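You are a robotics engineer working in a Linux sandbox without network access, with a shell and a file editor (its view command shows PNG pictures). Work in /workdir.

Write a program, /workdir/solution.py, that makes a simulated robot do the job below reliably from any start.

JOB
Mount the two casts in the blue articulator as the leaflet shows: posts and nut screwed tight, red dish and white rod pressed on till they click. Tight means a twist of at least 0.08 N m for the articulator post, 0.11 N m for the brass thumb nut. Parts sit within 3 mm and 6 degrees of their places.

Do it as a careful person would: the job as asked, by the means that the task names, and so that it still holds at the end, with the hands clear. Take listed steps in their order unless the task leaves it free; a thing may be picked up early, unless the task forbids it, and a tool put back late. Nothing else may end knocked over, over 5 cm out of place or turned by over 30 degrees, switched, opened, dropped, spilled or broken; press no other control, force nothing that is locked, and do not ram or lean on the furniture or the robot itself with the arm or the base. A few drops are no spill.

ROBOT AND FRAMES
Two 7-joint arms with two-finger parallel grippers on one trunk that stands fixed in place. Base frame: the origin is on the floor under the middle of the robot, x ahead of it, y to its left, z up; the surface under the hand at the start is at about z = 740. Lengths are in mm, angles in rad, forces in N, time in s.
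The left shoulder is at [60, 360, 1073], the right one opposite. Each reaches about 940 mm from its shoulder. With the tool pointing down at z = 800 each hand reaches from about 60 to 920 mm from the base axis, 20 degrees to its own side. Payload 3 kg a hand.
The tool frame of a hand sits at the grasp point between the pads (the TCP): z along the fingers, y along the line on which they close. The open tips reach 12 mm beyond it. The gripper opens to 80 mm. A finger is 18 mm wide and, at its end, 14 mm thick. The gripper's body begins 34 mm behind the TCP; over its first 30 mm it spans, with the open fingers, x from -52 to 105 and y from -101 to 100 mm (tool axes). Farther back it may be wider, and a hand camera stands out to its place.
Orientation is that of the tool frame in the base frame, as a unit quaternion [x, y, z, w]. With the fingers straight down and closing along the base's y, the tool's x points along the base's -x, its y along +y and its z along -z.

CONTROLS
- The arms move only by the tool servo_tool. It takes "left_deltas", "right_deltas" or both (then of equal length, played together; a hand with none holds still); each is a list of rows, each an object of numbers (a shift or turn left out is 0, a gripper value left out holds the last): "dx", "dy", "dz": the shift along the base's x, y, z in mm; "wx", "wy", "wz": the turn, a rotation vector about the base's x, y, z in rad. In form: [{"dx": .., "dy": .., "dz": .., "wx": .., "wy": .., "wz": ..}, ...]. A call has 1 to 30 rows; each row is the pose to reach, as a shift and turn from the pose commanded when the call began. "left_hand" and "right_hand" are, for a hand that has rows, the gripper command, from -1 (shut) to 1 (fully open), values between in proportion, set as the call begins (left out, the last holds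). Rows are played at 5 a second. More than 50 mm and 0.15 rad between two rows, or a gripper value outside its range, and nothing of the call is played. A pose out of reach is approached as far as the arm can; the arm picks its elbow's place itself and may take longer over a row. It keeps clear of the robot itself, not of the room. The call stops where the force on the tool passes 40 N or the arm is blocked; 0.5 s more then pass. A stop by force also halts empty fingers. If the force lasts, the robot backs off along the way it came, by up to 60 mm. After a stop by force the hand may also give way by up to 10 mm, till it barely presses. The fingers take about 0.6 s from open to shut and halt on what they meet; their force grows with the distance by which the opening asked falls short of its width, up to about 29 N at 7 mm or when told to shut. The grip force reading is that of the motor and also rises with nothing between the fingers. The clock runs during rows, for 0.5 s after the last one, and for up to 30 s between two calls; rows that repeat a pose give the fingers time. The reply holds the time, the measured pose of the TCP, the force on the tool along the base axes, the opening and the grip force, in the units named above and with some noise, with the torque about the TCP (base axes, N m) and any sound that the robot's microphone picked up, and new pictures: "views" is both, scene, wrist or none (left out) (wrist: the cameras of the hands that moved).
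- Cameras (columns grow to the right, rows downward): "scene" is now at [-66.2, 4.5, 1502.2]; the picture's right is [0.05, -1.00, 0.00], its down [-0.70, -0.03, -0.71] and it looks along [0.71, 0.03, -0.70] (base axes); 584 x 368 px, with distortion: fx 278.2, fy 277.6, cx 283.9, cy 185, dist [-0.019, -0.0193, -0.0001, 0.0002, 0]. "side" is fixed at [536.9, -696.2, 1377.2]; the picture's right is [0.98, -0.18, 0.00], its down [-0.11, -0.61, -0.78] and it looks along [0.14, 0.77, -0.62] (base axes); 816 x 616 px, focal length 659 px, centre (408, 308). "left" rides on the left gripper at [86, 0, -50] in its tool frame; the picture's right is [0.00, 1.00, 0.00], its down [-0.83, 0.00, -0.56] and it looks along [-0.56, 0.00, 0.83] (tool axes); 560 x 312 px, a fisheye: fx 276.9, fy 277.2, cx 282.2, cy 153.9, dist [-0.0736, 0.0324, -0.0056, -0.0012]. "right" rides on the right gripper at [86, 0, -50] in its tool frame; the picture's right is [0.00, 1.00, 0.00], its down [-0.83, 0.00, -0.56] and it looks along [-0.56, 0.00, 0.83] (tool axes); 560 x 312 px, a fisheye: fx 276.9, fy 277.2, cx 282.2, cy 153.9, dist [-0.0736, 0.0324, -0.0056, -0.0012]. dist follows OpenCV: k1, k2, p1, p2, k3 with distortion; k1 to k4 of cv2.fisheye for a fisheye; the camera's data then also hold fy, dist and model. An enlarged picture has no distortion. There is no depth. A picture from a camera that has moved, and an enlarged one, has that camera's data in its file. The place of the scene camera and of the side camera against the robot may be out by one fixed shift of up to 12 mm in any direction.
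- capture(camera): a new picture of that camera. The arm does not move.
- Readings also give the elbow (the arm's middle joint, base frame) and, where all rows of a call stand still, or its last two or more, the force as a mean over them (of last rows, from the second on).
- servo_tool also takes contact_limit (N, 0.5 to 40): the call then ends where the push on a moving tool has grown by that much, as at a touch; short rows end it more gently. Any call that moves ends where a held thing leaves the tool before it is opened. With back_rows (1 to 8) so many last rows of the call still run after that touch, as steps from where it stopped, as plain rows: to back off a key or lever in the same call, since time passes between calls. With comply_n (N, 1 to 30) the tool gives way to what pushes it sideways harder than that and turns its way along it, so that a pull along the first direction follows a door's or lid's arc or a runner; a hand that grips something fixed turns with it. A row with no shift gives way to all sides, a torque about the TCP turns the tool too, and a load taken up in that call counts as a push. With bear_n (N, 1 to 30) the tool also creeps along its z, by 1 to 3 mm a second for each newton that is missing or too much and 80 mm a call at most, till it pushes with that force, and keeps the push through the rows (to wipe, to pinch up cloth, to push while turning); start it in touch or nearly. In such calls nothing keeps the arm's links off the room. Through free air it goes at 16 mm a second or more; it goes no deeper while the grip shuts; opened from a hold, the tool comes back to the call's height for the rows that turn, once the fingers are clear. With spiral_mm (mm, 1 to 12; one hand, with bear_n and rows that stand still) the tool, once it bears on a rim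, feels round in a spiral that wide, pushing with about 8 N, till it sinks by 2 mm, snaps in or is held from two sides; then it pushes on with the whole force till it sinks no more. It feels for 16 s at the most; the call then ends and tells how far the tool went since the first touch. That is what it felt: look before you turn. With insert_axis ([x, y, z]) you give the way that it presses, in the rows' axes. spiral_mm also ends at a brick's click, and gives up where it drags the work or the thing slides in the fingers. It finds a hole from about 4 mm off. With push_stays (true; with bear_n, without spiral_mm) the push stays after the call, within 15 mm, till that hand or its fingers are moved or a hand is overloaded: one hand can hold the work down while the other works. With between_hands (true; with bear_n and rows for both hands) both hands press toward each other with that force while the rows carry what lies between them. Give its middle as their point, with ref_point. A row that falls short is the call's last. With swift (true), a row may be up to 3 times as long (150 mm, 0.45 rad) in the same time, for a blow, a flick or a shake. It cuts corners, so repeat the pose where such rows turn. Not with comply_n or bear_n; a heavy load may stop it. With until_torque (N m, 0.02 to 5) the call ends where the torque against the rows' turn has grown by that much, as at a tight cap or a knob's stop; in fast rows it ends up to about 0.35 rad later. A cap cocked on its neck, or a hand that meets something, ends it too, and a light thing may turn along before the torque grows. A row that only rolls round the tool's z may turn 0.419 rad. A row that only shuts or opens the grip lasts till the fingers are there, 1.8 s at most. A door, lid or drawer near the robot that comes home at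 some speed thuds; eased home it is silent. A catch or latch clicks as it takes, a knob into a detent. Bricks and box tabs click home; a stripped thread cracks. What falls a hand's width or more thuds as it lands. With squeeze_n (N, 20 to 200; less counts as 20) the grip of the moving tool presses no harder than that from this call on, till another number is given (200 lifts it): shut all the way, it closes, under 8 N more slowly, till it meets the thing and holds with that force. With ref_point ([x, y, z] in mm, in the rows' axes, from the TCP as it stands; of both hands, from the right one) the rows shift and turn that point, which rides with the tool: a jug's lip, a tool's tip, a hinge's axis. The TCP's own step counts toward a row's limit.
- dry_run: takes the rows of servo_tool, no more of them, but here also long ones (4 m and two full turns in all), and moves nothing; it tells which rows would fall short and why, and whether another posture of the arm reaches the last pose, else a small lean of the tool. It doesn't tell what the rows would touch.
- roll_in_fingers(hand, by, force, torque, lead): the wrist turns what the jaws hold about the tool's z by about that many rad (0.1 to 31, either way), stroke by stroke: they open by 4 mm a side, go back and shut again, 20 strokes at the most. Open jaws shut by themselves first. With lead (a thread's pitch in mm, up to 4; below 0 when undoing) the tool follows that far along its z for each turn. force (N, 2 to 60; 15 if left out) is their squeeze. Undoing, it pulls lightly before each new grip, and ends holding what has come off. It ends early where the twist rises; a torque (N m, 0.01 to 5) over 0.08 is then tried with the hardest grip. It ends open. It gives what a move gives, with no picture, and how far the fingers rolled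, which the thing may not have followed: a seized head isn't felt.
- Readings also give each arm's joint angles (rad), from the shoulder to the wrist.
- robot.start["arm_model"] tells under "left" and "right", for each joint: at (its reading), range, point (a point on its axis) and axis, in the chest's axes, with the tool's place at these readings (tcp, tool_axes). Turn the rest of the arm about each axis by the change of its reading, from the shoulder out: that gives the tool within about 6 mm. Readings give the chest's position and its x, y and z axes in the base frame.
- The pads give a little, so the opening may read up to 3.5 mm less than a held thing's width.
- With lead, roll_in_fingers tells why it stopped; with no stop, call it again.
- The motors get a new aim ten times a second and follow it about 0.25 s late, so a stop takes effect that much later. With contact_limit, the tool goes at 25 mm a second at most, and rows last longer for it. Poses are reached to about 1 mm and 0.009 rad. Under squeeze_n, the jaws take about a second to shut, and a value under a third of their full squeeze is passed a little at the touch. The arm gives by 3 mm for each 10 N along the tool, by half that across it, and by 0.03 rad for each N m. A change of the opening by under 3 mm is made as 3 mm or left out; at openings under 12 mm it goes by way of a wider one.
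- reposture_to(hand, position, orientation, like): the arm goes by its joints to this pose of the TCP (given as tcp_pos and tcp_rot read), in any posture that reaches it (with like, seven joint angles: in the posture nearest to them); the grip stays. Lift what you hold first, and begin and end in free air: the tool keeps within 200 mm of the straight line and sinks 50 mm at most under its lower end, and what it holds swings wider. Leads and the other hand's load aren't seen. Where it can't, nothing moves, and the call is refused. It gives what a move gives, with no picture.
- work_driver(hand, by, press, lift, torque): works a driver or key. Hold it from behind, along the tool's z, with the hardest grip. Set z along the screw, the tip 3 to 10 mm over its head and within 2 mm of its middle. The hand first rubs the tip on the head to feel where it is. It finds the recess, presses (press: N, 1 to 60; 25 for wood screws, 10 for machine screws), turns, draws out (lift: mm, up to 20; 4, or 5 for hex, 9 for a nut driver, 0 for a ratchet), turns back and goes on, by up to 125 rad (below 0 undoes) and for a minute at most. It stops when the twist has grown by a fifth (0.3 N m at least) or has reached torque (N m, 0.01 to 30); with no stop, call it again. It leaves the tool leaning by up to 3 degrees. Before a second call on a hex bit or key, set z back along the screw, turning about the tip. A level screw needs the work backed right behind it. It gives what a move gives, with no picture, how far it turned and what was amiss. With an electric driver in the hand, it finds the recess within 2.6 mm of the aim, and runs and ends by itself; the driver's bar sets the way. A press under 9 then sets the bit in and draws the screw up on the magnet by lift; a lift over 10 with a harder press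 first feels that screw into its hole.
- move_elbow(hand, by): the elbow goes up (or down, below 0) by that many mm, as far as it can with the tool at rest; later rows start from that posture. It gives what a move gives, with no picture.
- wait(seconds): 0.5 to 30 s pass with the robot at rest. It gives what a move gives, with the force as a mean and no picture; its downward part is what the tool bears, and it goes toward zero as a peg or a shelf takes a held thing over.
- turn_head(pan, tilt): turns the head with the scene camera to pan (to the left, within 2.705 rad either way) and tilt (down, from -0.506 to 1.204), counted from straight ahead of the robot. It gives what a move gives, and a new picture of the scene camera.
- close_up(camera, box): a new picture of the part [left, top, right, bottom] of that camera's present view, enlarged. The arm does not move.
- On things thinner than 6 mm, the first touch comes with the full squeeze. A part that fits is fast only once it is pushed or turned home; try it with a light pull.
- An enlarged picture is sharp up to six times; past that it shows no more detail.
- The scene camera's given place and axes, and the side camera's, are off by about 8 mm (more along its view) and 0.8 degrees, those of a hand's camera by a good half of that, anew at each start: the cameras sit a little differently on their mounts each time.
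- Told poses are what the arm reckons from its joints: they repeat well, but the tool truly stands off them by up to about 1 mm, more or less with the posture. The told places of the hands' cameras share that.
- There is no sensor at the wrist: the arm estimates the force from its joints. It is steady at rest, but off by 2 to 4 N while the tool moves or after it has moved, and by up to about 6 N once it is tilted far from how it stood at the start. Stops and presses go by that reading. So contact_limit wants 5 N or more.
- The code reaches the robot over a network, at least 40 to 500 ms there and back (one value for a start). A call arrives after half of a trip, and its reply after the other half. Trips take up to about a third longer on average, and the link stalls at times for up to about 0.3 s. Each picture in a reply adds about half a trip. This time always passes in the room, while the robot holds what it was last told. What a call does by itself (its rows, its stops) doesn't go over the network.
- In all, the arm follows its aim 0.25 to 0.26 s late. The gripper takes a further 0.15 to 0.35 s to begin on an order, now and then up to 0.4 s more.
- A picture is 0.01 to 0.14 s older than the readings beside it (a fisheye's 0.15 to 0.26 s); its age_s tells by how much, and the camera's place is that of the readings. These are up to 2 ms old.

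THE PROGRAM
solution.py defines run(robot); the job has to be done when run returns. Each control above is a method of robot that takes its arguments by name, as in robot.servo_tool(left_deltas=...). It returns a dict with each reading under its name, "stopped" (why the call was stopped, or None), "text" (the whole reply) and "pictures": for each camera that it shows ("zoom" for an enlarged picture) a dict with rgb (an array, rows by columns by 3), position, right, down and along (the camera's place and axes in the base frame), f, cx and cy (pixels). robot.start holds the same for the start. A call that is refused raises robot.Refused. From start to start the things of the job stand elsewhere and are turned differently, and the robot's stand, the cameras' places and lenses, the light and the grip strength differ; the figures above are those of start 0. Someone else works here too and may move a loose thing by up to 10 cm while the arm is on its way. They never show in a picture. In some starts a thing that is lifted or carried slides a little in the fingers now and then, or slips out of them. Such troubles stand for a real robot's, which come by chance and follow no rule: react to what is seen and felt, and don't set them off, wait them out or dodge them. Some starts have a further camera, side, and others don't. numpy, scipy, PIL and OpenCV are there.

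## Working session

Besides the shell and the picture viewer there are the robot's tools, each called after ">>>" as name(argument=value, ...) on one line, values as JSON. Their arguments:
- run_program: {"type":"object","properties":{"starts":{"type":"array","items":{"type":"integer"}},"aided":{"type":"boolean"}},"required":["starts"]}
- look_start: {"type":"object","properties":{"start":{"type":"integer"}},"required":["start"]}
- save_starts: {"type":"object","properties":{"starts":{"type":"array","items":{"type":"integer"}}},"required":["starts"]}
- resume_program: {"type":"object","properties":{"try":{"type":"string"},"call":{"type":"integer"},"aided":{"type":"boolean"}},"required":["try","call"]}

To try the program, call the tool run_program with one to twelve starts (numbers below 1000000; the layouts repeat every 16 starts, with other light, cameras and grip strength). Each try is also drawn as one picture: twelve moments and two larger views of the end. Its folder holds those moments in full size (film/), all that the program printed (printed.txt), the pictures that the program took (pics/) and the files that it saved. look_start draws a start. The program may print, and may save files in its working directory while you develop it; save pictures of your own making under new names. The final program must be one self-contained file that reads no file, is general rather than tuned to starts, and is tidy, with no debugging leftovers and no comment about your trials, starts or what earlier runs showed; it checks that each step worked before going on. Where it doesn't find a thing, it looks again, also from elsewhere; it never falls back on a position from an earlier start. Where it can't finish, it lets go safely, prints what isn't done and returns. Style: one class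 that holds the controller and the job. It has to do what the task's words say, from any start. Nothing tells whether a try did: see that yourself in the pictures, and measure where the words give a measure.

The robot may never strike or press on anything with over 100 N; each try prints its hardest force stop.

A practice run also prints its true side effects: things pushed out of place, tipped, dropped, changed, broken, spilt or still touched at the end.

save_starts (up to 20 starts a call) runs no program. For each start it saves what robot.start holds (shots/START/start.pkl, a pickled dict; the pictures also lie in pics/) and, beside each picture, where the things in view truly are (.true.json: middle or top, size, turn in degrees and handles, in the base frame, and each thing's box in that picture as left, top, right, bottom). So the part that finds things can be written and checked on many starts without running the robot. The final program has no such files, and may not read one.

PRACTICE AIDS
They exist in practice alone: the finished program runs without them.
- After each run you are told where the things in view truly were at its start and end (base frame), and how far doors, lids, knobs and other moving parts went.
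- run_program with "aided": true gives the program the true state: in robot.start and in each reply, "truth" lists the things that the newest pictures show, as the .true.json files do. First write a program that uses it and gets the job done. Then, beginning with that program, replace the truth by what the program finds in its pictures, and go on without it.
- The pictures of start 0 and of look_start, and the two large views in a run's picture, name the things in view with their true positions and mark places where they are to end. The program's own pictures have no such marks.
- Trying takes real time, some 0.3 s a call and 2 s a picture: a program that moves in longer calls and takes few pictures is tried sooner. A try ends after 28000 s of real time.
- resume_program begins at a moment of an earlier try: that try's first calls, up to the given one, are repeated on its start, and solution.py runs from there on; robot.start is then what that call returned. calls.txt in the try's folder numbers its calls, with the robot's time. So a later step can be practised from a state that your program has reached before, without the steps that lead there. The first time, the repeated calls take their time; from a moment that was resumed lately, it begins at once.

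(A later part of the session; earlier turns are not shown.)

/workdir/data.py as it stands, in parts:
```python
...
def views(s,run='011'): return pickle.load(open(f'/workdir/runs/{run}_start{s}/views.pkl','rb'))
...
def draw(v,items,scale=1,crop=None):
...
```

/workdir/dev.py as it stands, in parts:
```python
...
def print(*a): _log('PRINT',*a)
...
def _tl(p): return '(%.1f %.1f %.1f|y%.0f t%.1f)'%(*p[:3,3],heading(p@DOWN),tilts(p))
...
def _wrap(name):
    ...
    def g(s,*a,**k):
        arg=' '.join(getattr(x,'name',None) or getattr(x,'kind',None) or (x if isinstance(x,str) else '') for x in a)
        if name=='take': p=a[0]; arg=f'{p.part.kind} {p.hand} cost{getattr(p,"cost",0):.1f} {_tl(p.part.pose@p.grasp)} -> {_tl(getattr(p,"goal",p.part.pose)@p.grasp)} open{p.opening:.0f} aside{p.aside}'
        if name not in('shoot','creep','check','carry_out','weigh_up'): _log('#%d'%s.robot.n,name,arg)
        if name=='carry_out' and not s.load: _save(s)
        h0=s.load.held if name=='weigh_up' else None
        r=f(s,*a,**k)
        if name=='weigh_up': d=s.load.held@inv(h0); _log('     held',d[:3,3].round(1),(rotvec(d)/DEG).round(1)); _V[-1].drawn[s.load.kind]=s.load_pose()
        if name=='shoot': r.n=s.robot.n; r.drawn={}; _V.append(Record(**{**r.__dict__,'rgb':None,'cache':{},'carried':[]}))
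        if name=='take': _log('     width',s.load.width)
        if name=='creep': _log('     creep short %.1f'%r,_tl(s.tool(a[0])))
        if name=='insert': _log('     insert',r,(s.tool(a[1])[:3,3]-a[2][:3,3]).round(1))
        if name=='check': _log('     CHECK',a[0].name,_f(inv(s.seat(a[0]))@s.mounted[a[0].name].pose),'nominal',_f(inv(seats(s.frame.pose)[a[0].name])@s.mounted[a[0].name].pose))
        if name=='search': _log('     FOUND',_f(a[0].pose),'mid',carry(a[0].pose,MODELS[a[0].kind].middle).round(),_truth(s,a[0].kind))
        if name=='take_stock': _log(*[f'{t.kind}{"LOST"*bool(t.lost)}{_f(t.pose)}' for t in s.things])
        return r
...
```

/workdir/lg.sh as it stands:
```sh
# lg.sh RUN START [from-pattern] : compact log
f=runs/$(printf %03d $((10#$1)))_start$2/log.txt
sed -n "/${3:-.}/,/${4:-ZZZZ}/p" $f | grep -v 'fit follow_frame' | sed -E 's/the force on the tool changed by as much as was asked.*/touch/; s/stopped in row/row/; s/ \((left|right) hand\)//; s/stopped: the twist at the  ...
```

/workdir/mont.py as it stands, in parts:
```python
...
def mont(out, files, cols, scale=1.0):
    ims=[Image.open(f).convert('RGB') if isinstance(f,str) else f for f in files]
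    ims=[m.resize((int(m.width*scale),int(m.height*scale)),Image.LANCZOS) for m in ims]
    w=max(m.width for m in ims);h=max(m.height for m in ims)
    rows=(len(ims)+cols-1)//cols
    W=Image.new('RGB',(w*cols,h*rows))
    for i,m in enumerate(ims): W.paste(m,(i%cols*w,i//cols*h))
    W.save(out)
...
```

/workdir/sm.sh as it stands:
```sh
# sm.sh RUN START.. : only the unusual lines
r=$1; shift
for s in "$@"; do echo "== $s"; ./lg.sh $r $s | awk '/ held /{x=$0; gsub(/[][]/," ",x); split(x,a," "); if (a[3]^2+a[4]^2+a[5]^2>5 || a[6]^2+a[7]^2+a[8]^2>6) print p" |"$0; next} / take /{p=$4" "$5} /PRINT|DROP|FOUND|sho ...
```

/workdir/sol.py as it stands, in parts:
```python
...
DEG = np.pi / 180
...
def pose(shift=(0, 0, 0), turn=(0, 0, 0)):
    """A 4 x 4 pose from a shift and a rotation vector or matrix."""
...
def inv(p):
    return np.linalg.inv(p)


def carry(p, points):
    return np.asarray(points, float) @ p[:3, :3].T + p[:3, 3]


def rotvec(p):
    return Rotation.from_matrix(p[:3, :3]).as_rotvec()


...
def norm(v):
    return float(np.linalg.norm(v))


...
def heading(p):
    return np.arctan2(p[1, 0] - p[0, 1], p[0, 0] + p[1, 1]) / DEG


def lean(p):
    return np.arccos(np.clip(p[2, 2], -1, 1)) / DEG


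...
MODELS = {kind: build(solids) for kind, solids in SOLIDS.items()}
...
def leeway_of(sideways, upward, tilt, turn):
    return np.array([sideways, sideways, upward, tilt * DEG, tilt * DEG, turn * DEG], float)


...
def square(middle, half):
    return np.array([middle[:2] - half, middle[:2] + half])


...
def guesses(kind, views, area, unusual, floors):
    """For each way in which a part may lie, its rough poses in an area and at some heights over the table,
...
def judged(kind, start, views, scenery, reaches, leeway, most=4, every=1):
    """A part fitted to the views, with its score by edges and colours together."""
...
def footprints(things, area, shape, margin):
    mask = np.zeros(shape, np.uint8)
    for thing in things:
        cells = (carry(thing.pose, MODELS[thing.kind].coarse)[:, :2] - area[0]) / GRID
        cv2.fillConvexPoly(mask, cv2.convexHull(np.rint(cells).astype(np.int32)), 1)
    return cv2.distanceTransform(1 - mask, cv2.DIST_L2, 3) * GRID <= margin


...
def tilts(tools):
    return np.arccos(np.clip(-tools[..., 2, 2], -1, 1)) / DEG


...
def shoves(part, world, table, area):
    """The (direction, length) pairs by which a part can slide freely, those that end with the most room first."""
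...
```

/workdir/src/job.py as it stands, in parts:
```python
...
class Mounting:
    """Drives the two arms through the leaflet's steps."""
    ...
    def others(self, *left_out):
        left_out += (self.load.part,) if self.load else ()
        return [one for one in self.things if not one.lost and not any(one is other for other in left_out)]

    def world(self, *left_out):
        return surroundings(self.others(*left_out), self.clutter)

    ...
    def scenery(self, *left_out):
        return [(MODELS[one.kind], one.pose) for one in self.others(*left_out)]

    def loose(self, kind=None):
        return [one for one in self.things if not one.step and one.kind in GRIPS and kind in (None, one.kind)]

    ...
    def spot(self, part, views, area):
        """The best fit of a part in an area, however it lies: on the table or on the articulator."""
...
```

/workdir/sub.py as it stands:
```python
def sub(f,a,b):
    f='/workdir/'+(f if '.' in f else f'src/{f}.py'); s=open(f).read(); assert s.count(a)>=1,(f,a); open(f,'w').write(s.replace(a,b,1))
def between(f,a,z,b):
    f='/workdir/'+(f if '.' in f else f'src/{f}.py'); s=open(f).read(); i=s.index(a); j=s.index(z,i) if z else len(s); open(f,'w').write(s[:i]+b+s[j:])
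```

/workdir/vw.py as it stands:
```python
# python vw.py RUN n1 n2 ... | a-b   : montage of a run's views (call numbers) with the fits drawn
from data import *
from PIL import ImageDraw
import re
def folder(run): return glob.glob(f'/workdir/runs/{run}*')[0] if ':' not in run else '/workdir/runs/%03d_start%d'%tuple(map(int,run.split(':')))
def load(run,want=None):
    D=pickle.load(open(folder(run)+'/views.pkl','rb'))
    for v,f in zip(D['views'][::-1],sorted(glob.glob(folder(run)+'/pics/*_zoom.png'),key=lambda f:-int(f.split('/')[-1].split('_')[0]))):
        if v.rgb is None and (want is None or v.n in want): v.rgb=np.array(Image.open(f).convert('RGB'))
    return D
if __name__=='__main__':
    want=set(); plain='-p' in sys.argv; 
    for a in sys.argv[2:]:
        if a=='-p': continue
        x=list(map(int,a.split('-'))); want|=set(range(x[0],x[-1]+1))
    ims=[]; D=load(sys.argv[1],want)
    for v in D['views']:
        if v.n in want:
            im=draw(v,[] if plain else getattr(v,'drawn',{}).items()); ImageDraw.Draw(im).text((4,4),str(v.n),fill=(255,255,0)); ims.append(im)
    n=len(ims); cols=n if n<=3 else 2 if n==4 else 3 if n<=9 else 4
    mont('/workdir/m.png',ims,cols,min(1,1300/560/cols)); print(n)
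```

>>> run_program(starts=[4,5,8,10], aided=true)

```text
start 4: the program ran to its end; ended at 1230 s after 415 calls; force stops 0; side effects: ar bow is still touched; picture: runs/017_start4/film.png
truly, at the start (base frame, mm): blue articulator frame middle [737.0, -74.0, 755.0], turned -88.0 degrees; black mounting plate middle [652.0, 73.0, 754.0], turned -90.0 degrees; yellow lower cast middle [652.0, 160.0, 769.0], turned -90.0 degrees; purple bite record middle [642.0, 262.0, 753.0], turned -2.0 degrees; green upper cast middle [748.0, 243.0, 769.0], turned 89.0 degrees; orange mounting plate middle [750.0, 157.0, 765.0], turned -90.0 degrees; blue articulator bow middle [715.0, -377.0, 765.0], turned -92.0 degrees; guide pin middle [730.0, -254.0, 819.0], turned -90.0 degrees; articulator post middle [702.0, -204.0, 800.0], turned -90.0 degrees; articulator post middle [764.0, -204.0, 800.0], turned -90.0 degrees; red guide dish middle [813.0, 270.0, 746.0], turned 66.0 degrees; brass thumb nut middle [612.0, -229.0, 755.0], turned 156.0 degrees; white rest rod middle [664.0, -246.0, 755.0], turned -55.0 degrees; grey cast board middle [700.0, 165.0, 744.0], turned -90.0 degrees; folded teal t-shirt middle [694.0, 432.0, 792.0], turned -90.0 degrees; folded teal t-shirt middle [695.0, 433.0, 771.0], turned -89.0 degrees
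truly, at the end (base frame, mm): blue articulator frame middle [648.0, -77.0, 755.0], turned -88.0 degrees; black mounting plate middle [655.0, -77.0, 764.0], turned 92.0 degrees; yellow lower cast middle [653.0, -76.0, 787.0], turned -88.0 degrees; purple bite record middle [644.0, -77.0, 810.0], turned -88.0 degrees; green upper cast middle [653.0, -76.0, 833.0], turned -88.0 degrees; orange mounting plate middle [655.0, -76.0, 866.0], turned -88.0 degrees; blue articulator bow middle [635.0, -248.0, 1013.0], turned 0.0 degrees; guide pin middle [730.0, -257.0, 819.0], turned -88.0 degrees; articulator post middle [720.0, -130.0, 811.0], turned -86.0 degrees; articulator post middle [716.0, -20.0, 811.0], turned -80.0 degrees; red guide dish middle [580.0, -80.0, 765.0], turned 63.0 degrees; brass thumb nut middle [612.0, -230.0, 755.0], turned 156.0 degrees; white rest rod middle [663.0, -247.0, 755.0], turned -55.0 degrees; wooden parts board middle [702.0, -306.0, 765.0], turned -90.0 degrees; address label middle [659.0, -530.0, 815.0], turned -90.0 degrees; label feeder middle [691.0, -530.0, 777.0], turned -90.0 degrees
CRASH if name=='take': p=a[0]; arg=f'{p.part.kind} {p.hand} cost{p.cost:.1f} {_tl(p.part.pose@p.grasp)} -> {_tl(p.goal@p.grasp)} open{p.opening:.0f} aside{p.aside}'
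                                                               ^^^^^^
AttributeError: 'types.SimpleNamespace' object has no attribute 'cost'

  1121 PRINT bow: the bow slipped out of the fingers

start 5: the program ran to its end; ended at 1497 s after 458 calls; force stops 0; side effects: none; picture: runs/017_start5/film.png
truly, at the start (base frame, mm): blue articulator frame middle [750.0, -20.0, 755.0], turned -90.0 degrees; black mounting plate middle [652.0, 123.0, 754.0], turned -90.0 degrees; yellow lower cast middle [652.0, 210.0, 769.0], turned -90.0 degrees; purple bite record middle [649.0, 303.0, 753.0], turned -90.0 degrees; green upper cast middle [792.0, 267.0, 767.0], turned 180.0 degrees; orange mounting plate middle [750.0, 207.0, 765.0], turned -90.0 degrees; blue articulator bow middle [701.0, -310.0, 765.0], turned -90.0 degrees; guide pin middle [728.0, -203.0, 819.0], turned -90.0 degrees; articulator post middle [700.0, -155.0, 800.0], turned -90.0 degrees; articulator post middle [762.0, -155.0, 800.0], turned -90.0 degrees; red guide dish middle [750.0, 123.0, 754.0], turned -90.0 degrees; brass thumb nut middle [595.0, -185.0, 749.0], turned -73.0 degrees; white rest rod middle [682.0, -207.0, 755.0], turned 154.0 degrees; grey cast board middle [700.0, 215.0, 744.0], turned -90.0 degrees; folded teal t-shirt middle [694.0, 482.0, 792.0], turned -90.0 degrees; folded teal t-shirt middle [695.0, 483.0, 771.0], turned -89.0 degrees
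truly, at the end (base frame, mm): blue articulator frame middle [672.0, -20.0, 755.0], turned -90.0 degrees; black mounting plate middle [677.0, -20.0, 764.0], turned -91.0 degrees; yellow lower cast middle [675.0, -20.0, 787.0], turned -92.0 degrees; purple bite record middle [666.0, -19.0, 810.0], turned -92.0 degrees; green upper cast middle [675.0, -19.0, 833.0], turned -93.0 degrees; orange mounting plate middle [677.0, -19.0, 867.0], turned -94.0 degrees; blue articulator bow middle [672.0, -19.0, 868.0], turned -92.0 degrees; guide pin middle [728.0, -203.0, 819.0], turned -90.0 degrees; articulator post middle [742.0, 35.0, 810.0], turned -60.0 degrees; articulator post middle [741.0, -75.0, 810.0], turned -61.0 degrees; red guide dish middle [604.0, -19.0, 765.0], turned -91.0 degrees; brass thumb nut middle [677.0, -19.0, 880.0], turned -95.0 degrees; white rest rod middle [770.0, -98.0, 747.0], turned 94.0 degrees; address label middle [659.0, -480.0, 815.0], turned -90.0 degrees; folded teal t-shirt middle [694.0, 482.0, 792.0], turned -90.0 degrees; label feeder middle [691.0, -480.0, 777.0], turned -90.0 degrees
  1497 PRINT Not done: white rod, guide pin

start 8: the program ran to its end; ended at 626 s after 202 calls; force stops 0; side effects: ar cast low is still touched; picture: runs/017_start8/film.png
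truly, at the start (base frame, mm): blue articulator frame middle [733.0, 70.0, 755.0], turned -88.0 degrees; black mounting plate middle [652.0, 223.0, 754.0], turned -90.0 degrees; yellow lower cast middle [652.0, 310.0, 769.0], turned -90.0 degrees; purple bite record middle [649.0, 403.0, 753.0], turned -90.0 degrees; green upper cast middle [815.0, 407.0, 764.0], turned -90.0 degrees; orange mounting plate middle [750.0, 307.0, 765.0], turned -90.0 degrees; blue articulator bow middle [701.0, -210.0, 765.0], turned -90.0 degrees; guide pin middle [728.0, -103.0, 819.0], turned -90.0 degrees; articulator post middle [700.0, -55.0, 800.0], turned -90.0 degrees; articulator post middle [762.0, -55.0, 800.0], turned -90.0 degrees; red guide dish middle [750.0, 223.0, 754.0], turned -90.0 degrees; brass thumb nut middle [597.0, -38.0, 751.0], turned 82.0 degrees; white rest rod middle [681.0, -99.0, 755.0], turned -136.0 degrees; address label middle [659.0, -380.0, 815.0], turned -90.0 degrees; grey cast board middle [700.0, 315.0, 744.0], turned -90.0 degrees; label feeder middle [691.0, -380.0, 777.0], turned -90.0 degrees
truly, at the end (base frame, mm): blue articulator frame middle [693.0, 68.0, 755.0], turned -88.0 degrees; black mounting plate middle [700.0, 68.0, 765.0], turned -88.0 degrees; yellow lower cast middle [693.0, 239.0, 930.0], turned 0.0 degrees; purple bite record middle [650.0, 404.0, 753.0], turned -90.0 degrees; green upper cast middle [815.0, 407.0, 764.0], turned -90.0 degrees; orange mounting plate middle [750.0, 307.0, 765.0], turned -90.0 degrees; blue articulator bow middle [701.0, -210.0, 765.0], turned -90.0 degrees; guide pin middle [728.0, -103.0, 819.0], turned -90.0 degrees; articulator post middle [761.0, 126.0, 810.0], turned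 -88.0 degrees; articulator post middle [765.0, 16.0, 810.0], turned -88.0 degrees; red guide dish middle [625.0, 66.0, 765.0], turned -89.0 degrees; brass thumb nut middle [597.0, -38.0, 751.0], turned 81.0 degrees; white rest rod middle [681.0, -99.0, 755.0], turned -136.0 degrees; grey cast board middle [700.0, 316.0, 744.0], turned -90.0 degrees; leaflet middle [1000.0, 92.0, 873.0], turned -88.0 degrees; wooden parts board middle [700.0, -155.0, 765.0], turned -90.0 degrees
CRASH if name=='take': p=a[0]; arg=f'{p.part.kind} {p.hand} cost{p.cost:.1f} {_tl(p.part.pose@p.grasp)} -> {_tl(p.goal@p.grasp)} open{p.opening:.0f} aside{p.aside}'
                                                               ^^^^^^
AttributeError: 'types.SimpleNamespace' object has no attribute 'cost'

   543 PRINT lower cast: the lower cast slipped out of the f

start 10: the program ran to its end; ended at 1091 s after 336 calls; force stops 0; side effects: ar cast top is still touched; picture: runs/017_start10/film.png
truly, at the start (base frame, mm): blue articulator frame middle [750.0, 80.0, 755.0], turned -90.0 degrees; black mounting plate middle [652.0, 223.0, 754.0], turned -90.0 degrees; yellow lower cast middle [652.0, 310.0, 769.0], turned -90.0 degrees; purple bite record middle [649.0, 403.0, 753.0], turned -90.0 degrees; green upper cast middle [736.0, 399.0, 769.0], turned 67.0 degrees; orange mounting plate middle [750.0, 307.0, 765.0], turned -90.0 degrees; blue articulator bow middle [693.0, -212.0, 760.0], turned 177.0 degrees; guide pin middle [728.0, -104.0, 819.0], turned -90.0 degrees; articulator post middle [700.0, -55.0, 800.0], turned -90.0 degrees; articulator post middle [762.0, -55.0, 800.0], turned -90.0 degrees; red guide dish middle [750.0, 223.0, 754.0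], turned -90.0 degrees; brass thumb nut middle [625.0, -30.0, 755.0], turned 140.0 degrees; white rest rod middle [632.0, -94.0, 755.0], turned -62.0 degrees; address label middle [659.0, -380.0, 815.0], turned -90.0 degrees; grey cast board middle [700.0, 315.0, 744.0], turned -90.0 degrees; label feeder middle [691.0, -380.0, 777.0], turned -90.0 degrees
truly, at the end (base frame, mm): blue articulator frame middle [661.0, 81.0, 755.0], turned -90.0 degrees; black mounting plate middle [667.0, 81.0, 764.0], turned -90.0 degrees; yellow lower cast middle [665.0, 81.0, 787.0], turned -90.0 degrees; purple bite record middle [657.0, 81.0, 810.0], turned -90.0 degrees; green upper cast middle [662.0, 269.0, 928.0], turned 1.0 degrees; orange mounting plate middle [762.0, 326.0, 763.0], turned -63.0 degrees; blue articulator bow middle [693.0, -212.0, 760.0], turned 177.0 degrees; guide pin middle [728.0, -104.0, 819.0], turned -90.0 degrees; articulator post middle [732.0, 136.0, 811.0], turned -89.0 degrees; articulator post middle [731.0, 26.0, 810.0], turned -90.0 degrees; red guide dish middle [593.0, 81.0, 765.0], turned -91.0 degrees; brass thumb nut middle [625.0, -30.0, 755.0], turned 140.0 degrees; white rest rod middle [632.0, -94.0, 755.0], turned -62.0 degrees; grey cast board middle [700.0, 315.0, 744.0], turned -90.0 degrees; folded teal t-shirt middle [694.0, 582.0, 792.0], turned -90.0 degrees; folded teal t-shirt middle [695.0, 583.0, 771.0], turned -89.0 degrees
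CRASH if name=='take': p=a[0]; arg=f'{p.part.kind} {p.hand} cost{p.cost:.1f} {_tl(p.part.pose@p.grasp)} -> {_tl(p.goal@p.grasp)} open{p.opening:.0f} aside{p.aside}'
                                                               ^^^^^^
AttributeError: 'types.SimpleNamespace' object has no attribute 'cost'

   907 PRINT upper cast: the upper cast isn't in sight
```

```bash
cd /workdir && python - <<'E'
from sub import *
sub('dev.py',"if name=='take': p=a[0]; arg=f'{p.part.kind} {p.hand} cost{p.cost:.1f} {_tl(p.part.pose@p.grasp)} -> {_tl(p.goal@p.grasp)} open","if name=='take': p=a[0]; arg=f'{p.part.kind} {p.hand} cost{getattr(p,\"cost\",0):.1f} {_tl(p.part.pose@p.grasp)} -> {_tl(getattr(p,\"goal\",p.part.pose)@p.grasp)} open")
E
sed -i 's#/PRINT|bear_n|relay|search#/PRINT|DROP|FOUND|shove|carry_off|bear_n|relay#' sm.sh; N=45 ./sm.sh 017 4 5 8 10
```

```text
== 4
 316 DROP post (710.5 -166.4 868.3|y151 t0.1)
post right | 321 held [-0.6 1.1 29.6] [-5.6 0.3 -0.1]
 321 PRINT right post: the post slid in the fingers
 519 DROP black plate (652.3 51.9 890.3|y90 t0.3)
 519 #163 servo {'right_hand': 0.4675} [653. -33.9 890.3] F [ 0. 1. -0.] w 58.8 | heard: thud
 524 PRINT black plate: the black plate slipped out of the fingers
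 544 FOUND (647.8 23.5 746.2|y-1.4 l12.8) mid [648. 22. 753.] [[648.0, 21.0, 753.0]]
 544 #172 relay black plate
 607 PRINT black plate: a part had to be moved first
 702 DROP dish (813.6 271.1 830.4|y-0 t0.3)
 707 PRINT red dish: the dish slipped out of the fingers
 722 FOUND (815.7 280.6 740.0|y0.0 l0.0) mid [816. 281. 746.] [[817.0, 280.0, 746.0]]
 748 PRINT red dish: the dish isn't where it was
 763 FOUND (869.4 219.3 740.0|y0.0 l0.0) mid [869. 219. 746.] [[869.0, 218.0, 746.0]]
 850 DROP lower cast (652.8 -78.3 823.0|y-88 t0.2)
 856 PRINT lower cast: the lower cast slipped out of the fingers
 876 FOUND (655.3 -76.6 766.4|y2.3 l0.1) mid [653. -77. 788.] [[653.0, -77.0, 787.0]]
 934 DROP bite record (633.1 -58.4 853.8|y-83 t0.4)
 939 PRINT bite record: the bite record slipped out of the fingers
 957 FOUND (655.2 -76.4 804.9|y1.9 l1.0) mid [644. -77. 810.] [[645.0, -78.0, 810.0]]
 1116 DROP bow (708.1 -194.3 950.1|y0 t9.8)
 1121 PRINT bow: the bow slipped out of the fingers
 1133 FOUND (699.6 -163.7 776.7|y4.4 l166.2) mid [ 694. -167. 760.] [[694.0, -167.0, 760.0]]
 1133 #402 relay bow
 1133 #402 hand_over bow
 if plan_lift(part, self.world()) and (self.relay(part) or self.hand_over(part) or self.carry_off(part)):
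 File "solution.py", line 1866, in hand_over
AttributeError: 'types.SimpleNamespace' object has no attribute 'cost'
== 5
 381 DROP post (740.1 -75.2 877.7|y119 t0.3)
post right | 387 held [-0.7 0.2 29.3] [-1.4 0.4 -0. ]
 387 PRINT right post: the post slid in the fingers
 607 DROP black plate (668.9 28.6 848.6|y-90 t0.4)
 614 PRINT black plate: the black plate slipped out of the fingers
 628 FOUND (678.7 -15.4 763.1|y-14.6 l9.9) mid [680. -16. 769.] [[679.0, -16.0, 769.0]]
bite record | 836 held [2.7 0.3 1.6] [-0. -3.5 1.4]
 874 DROP upper cast (793.8 262.2 862.5|y179 t8.7)
 874 #293 servo {'left_hand': 0.38749999999999996} [793.6 261.1 928.4] F [-0. -1. 2.] w 55.4 | heard: thud
 879 PRINT upper cast: the upper cast slipped out of the fingers
 892 FOUND (784.1 258.3 746.7|y-111.5 l11.7) mid [787. 257. 768.] [[787.0, 257.0, 767.0]]
 984 DROP orange plate (678.1 -20.3 899.4|y-92 t0.3)
 989 PRINT orange plate: the orange plate slipped out of the fingers
 1003 FOUND (678.9 -20.4 850.0|y178.1 l0.3) mid [679. -20. 867.] [[679.0, -20.0, 866.0]]
bow right | 1064 held [-3.4 0.4 1.9] [ 0.2 -1.4 0.1]
 1340 #414 relay rod
 1392 PRINT white rod: a part had to be moved first
 1436 DROP rod (728.7 -172.2 948.9|y29 t29.6)
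 1436 #448 servo {'right_hand': -0.475} [ 726.6 -115.5 948.9] F [-0. -2. 1.] w 20.9 | heard: thud
 1441 PRINT white rod: the rod slipped out of the fingers
 1462 FOUND (748.3 -99.1 746.9|y-176.2 l89.7) mid [770. -98. 747.] [[770.0, -98.0, 747.0]]
 1462 #457 shove rod
 1462 #457 relay guide pin
 1462 PRINT white rod: found no way to take it
 1462 #457 shove rod
 1462 #457 relay guide pin
 1462 PRINT white rod: found no way to take it
 1462 #457 shove rod
 1462 #457 relay guide pin
 1462 PRINT white rod: found no way to take it
 1462 #457 shove rod
 1462 #457 relay guide pin
 1462 PRINT white rod: found no way to take it
 1462 #457 shove rod
 1462 #457 relay guide pin
 1462 PRINT white rod: found no way to take it
 1462 #457 shove rod
 1462 #457 relay guide pin
 1462 PRINT white rod: found no way to take it
 1497 PRINT Not done: white rod, guide pin
== 8
 539 DROP lower cast (688.5 116.0 862.9|y-88 t0.5)
 543 PRINT lower cast: the lower cast slipped out of the fingers
 562 FOUND (613.4 174.5 783.6|y7.7 l179.6) mid [612. 172. 762.] [[612.0, 173.0, 761.0]]
 562 #189 relay lower cast
 562 #189 hand_over lower cast
 if plan_lift(part, self.world()) and (self.relay(part) or self.hand_over(part) or self.carry_off(part)):
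 File "solution.py", line 1866, in hand_over
AttributeError: 'types.SimpleNamespace' object has no attribute 'cost'
== 10
 535 DROP black plate (667.6 81.2 868.6|y-90 t0.2)
 541 PRINT black plate: the black plate slipped out of the fingers
 562 FOUND (666.7 81.4 758.4|y-179.9 l0.1) mid [667. 81. 765.] [[667.0, 81.0, 765.0]]
 700 DROP bite record (666.8 58.3 853.9|y-19 t0.3)
 705 PRINT bite record: the bite record slipped out of the fingers
 719 FOUND (667.4 80.9 805.7|y-0.4 l0.1) mid [657. 81. 811.] [[657.0, 81.0, 810.0]]
 763 DROP upper cast (712.4 297.5 927.3|y16 t0.0)
 763 #237 servo {'left_hand': 0.38749999999999996} [704.1 256.6 928.3] F [-0. 1. -0.] w 55.6 | heard: thud
 769 PRINT upper cast: the upper cast slipped out of the fingers
 781 FOUND (819.8 165.0 740.0|y149.3 l0.0) mid [822. 164. 762.] [[822.0, 163.0, 761.0]]
upper cast | 817 #260 servo {} [820.3 165.1 880.9] F [ 1. 1. -1.] w 18.6 | row 3: the held thing left the tool
 820 PRINT upper cast: the upper cast slipped out of the fingers
 907 PRINT upper cast: the upper cast isn't in sight
 1006 FOUND (753.1 179.0 796.6|y-81.8 l170.6) mid [749. 175. 776.] [[750.0, 175.0, 775.0]]
 1006 #323 relay upper cast
 1006 #323 hand_over upper cast
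 if plan_lift(part, self.world()) and (self.relay(part) or self.hand_over(part) or self.carry_off(part)):
 File "solution.py", line 1866, in hand_over
AttributeError: 'types.SimpleNamespace' object has no attribute 'cost'
```

```bash
cd /workdir && ./lg.sh 017 10 'FOUND (819' 'hand_over' | cut -c1-170 | head -30; ./lg.sh 017 5 'place white rod' 'DROP' | grep -v 'fit ' | cut -c1-170 | head -20; ./lg.sh 017 4 'FOUND (647' 'place red' | grep -v 'fit ' | cut -c1-170 | head -20; ls runs/017_start10/state* runs/017_start5/state* | tr '\n' ' ' | sed 's#runs/017_##g; s#/state##g'
```

```text
 781 FOUND (819.8 165.0 740.0|y149.3 l0.0) mid [822. 164. 762.] [[822.0, 163.0, 761.0]]
 791 fit likeliest bite record 2 0.61/0.57 (667.6 80.9 805.5|y-0.1 l0.1) d [-0.3 -0.1 -0. ]
 791 fit likeliest bite record 2 0.61/0.57 (667.6 80.9 805.5|y-0.1 l0.1) d [-0.4 -0.5 0.3]
 791 CHECK bite record (-0.4 -0.5 0.3|y-0.1 l0.1) nominal (-0.1 -0.7 0.3|y0.1 l0.1)
 805 fit measure upper cast 2 0.66/0.62 (820.0 164.8 740.2|y149.0 l0.0) d [-0.2 0.1 0.2]
 805 fit measure upper cast 1 0.66/0.63 (819.7 165.1 740.5|y149.0 l0.1) d [ 0.3 -0.1 0.3]
 805 #255 take upper cast left cost4.6 (820.0 164.8 784.0|y-31 t10.0) -> (667.7 81.2 855.4|y180 t10.0) open68 aside0
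 813 creep short 0.3 (820.2 164.8 784.3|y-31 t9.9)
 815 width 51.3
 817 #260 servo {} [820.3 165.1 880.9] F [ 1. 1. -1.] w 18.6 | row 3: the held thing left the tool
 818 #260 catch_up 
 820 PRINT upper cast: the upper cast slipped out of the fingers
 820 #261 place upper cast
 820 #261 search upper cast
 907 PRINT upper cast: the upper cast isn't in sight
 907 #293 place upper cast
 907 #293 search upper cast
 1006 FOUND (753.1 179.0 796.6|y-81.8 l170.6) mid [749. 175. 776.] [[750.0, 175.0, 775.0]]
 1006 #323 make_way upper cast
 1006 #323 relay upper cast
 1006 #323 hand_over upper cast
 1340 #414 place white rod
 1340 #414 make_way rod
 1340 #414 relay rod
 1365 #421 take rod right cost10.2 (682.2 -206.9 764.4|y154 t10.0) -> (722.7 -315.5 764.0|y90 t10.0) open60 aside0
 1372 creep short 0.7 (682.7 -207.0 765.2|y154 t9.8)
 1374 width 43.2
 1376 #425 set_down 
 1383 held [ 0. -0.1 -0.2] [-0. -0. 0.1]
 1385 #429 servo {cl5.5} [ 723.6 -315.8 765.7] F [ 1. -1. 1.] w 43.2 | row 12: touch
 1388 creep short 3.5 (723.6 -315.8 765.7|y90 t9.8)
 1392 PRINT white rod: a part had to be moved first
 1392 #431 place white rod
 1402 CHECK bow (-1.1 1.1 -0.1|y-1.1 l0.9) nominal (0.1 0.4 -0.1|y-2.6 l0.9)
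 1421 #442 take rod right cost12.7 (736.9 -314.5 763.7|y-0 t21.2) -> (721.2 -29.4 908.0|y57 t68.0) open30 aside0
 1428 creep short 0.1 (737.5 -315.0 763.6|y-0 t21.2)
 1429 width 13.0
 1436 DROP rod (728.7 -172.2 948.9|y29 t29.6)
 1441 #450 place white rod
 1441 #450 search rod
 1462 FOUND (748.3 -99.1 746.9|y-176.2 l89.7) mid [770. -98. 747.] [[770.0, -98.0, 747.0]]
 544 FOUND (647.8 23.5 746.2|y-1.4 l12.8) mid [648. 22. 753.] [[648.0, 21.0, 753.0]]
 544 #172 make_way black plate
 544 #172 relay black plate
 574 #179 take black plate left cost17.6 (648.8 33.8 765.4|y89 t32.1) -> (890.9 276.4 756.1|y-135 t46.0) open68 aside0
 581 creep short -0.5 (649.1 33.2 765.2|y89 t32.0)
 583 width 51.0
 585 #183 set_down 
 598 held [ 0.9 -0.3 0.7] [-0.1 0.2 0.3]
 603 creep short 3.0 (890.7 275.6 756.5|y-135 t45.6)
 607 PRINT black plate: a part had to be moved first
 607 #190 place black plate
 632 #200 take black plate left cost18.7 (892.1 293.8 756.4|y135 t35.0) -> (642.7 -76.8 773.8|y-178 t35.0) open68 aside0
 638 creep short 0.1 (892.1 293.9 756.5|y135 t35.1)
 640 width 51.2
 663 creep short -0.8 (642.9 -75.7 791.0|y-178 t35.3)
 663 held [ 0.6 -1.2 -0.2] [-0.1 0.2 0.2]
 663 #209 insert black plate left 
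 669 creep short 2.8 (642.2 -77.6 774.8|y-178 t34.9)
 669 insert True [-0. -0.8 0.8]
 678 CHECK black plate (-0.6 -0.6 -0.0|y-0.0 l0.4) nominal (-0.6 -0.6 -0.0|y-0.0 l0.4)
start10_136.pkl start10_149.pkl start10_160.pkl start10_182.pkl start10_202.pkl start10_215.pkl start10_225.pkl start10_239.pkl start10_261.pkl start10_293.pkl start10_47.pkl start10_95.pkl start5_105.pkl start5_130.pkl start5_166.pkl start5_184.pkl start5_215.pkl start5_242.pkl start5_262.pkl start5_282.pkl start5_295.pkl start5_325.pkl start5_338.pkl start5_348.pkl start5_374.pkl start5_414.pkl start5_431.pkl start5_450.pkl start5_457.pkl start5_47.pkl 
```

```bash
cd /workdir && cat > st.py <<'E'
from vw import *
def state(run,n):
    m=Mounting.__new__(Mounting); m.__dict__.update(pickle.load(open(folder(run)+f'/state_{n}.pkl','rb'))); return m
def vws(run,a,b): return [v for v in load(run,set(range(a,b+1)))['views'] if a<=v.n<=b]
def d(p): return 'NONE' if not p else f'{p.hand[0]}{p.cost:.0f} w{p.width:.0f} {tilts(p.part.pose@p.grasp):.0f}/{tilts(p.goal@p.grasp):.0f}'+(f' a{p.aside}' if p.aside else '')
def f(p): return '(%.1f %.1f %.1f|y%.1f l%.1f)'%(*p[:3,3],heading(p),lean(p))
E
python - <<'E'
from st import *
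V=vws('17:10',262,270); W=vws('17:5',451,457); print([v.n for v in V+W])
mont('m.png',[draw(v,[]) for v in V[:3]+W[:3]],3,0.72)
E
```

```text
[263, 265, 268, 452, 454, 457]
```

View /workdir/m.png

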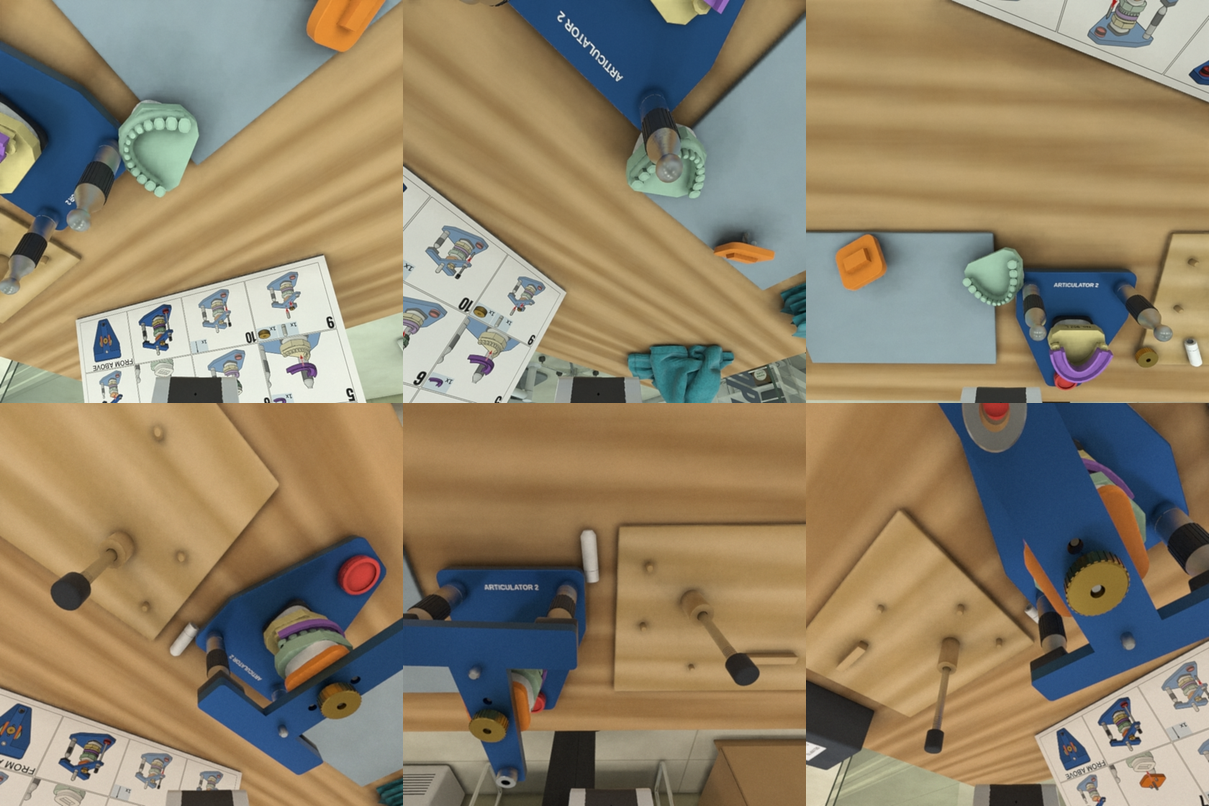

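```bash
cd /workdir && cat > t25.py <<'E'
from st import *
m=state('17:10',261); V=vws('17:10',262,270); p=m.loose('upper cast')[0]
true=[t for t in load('17:10',set())['things'] if t.kind=='upper cast'][0]
T=pickle.load(open(folder('17:10')+'/views.pkl','rb'))
v=[v for v in T['views'] if 'upper cast' in getattr(v,'drawn',{})][-1]; P=v.drawn['upper cast']; print(f(P))
r=judged('upper cast',P,V,m.scenery(p),(3,2,1.5),leeway_of(6,4,6,10)); print(r.edges,r.score,f(r.pose))
A=square(np.array([820,165.]),210); mid=MODELS['upper cast'].middle
for g in guesses('upper cast',V,A,True,(0,)):
    if lean(g[0])>140:
        e=[(round(norm(rotvec(inv(x)@P))/DEG),round(norm(carry(x,mid)-carry(P,mid)))) for x in g[:10]]; print(round(lean(g[0])),e)
t=time.time(); r=m.spot(p,V,A); print(r.score,f(r.pose),time.time()-t)
m=state('17:5',457); p=m.loose('rod')[0]
table = ndimage.binary_erosion(ndimage.binary_fill_holes(m.wood | footprints(m.others(), m.area, m.wood.shape, 14)),iterations=8)
print([(round(np.arctan2(w[1],w[0])/DEG),l) for w,l in shoves(p,m.world(p),table,m.area)])
E
python t25.py
```

```text
(660.3 291.1 929.8|y135.7 l88.6)
0.06395250305210781 0.012284025140815212 (666.5 294.6 927.4|y135.2 l84.1)
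145 [(179, 200), (165, 201), (120, 201), (120, 201), (128, 201), (116, 201), (151, 202), (116, 201), (166, 201), (127, 200)]
145 [(157, 201), (143, 199), (124, 201), (118, 202), (115, 200), (171, 202), (134, 202), (146, 202), (132, 199), (174, 201)]
145 [(148, 202), (73, 201), (122, 204), (67, 201), (126, 201), (101, 204), (171, 204), (144, 205), (71, 203), (84, 204)]
145 [(177, 200), (160, 200), (76, 200), (154, 200), (68, 200), (69, 202), (80, 202), (138, 203), (91, 200), (96, 202)]
180 [(100, 211), (177, 209), (112, 211), (108, 208), (158, 207), (97, 208), (93, 209), (164, 211), (127, 211), (92, 208)]
0.1831485195856672 (748.3 180.8 793.8|y40.3 l166.6) 21.085842847824097
[(-20, 80), (0, 80), (0, 60), (-20, 60), (0, 40), (-20, 40), (-20, 20), (0, 20), (-40, 20), (-140, 20), (-160, 40), (-160, 20)]
```

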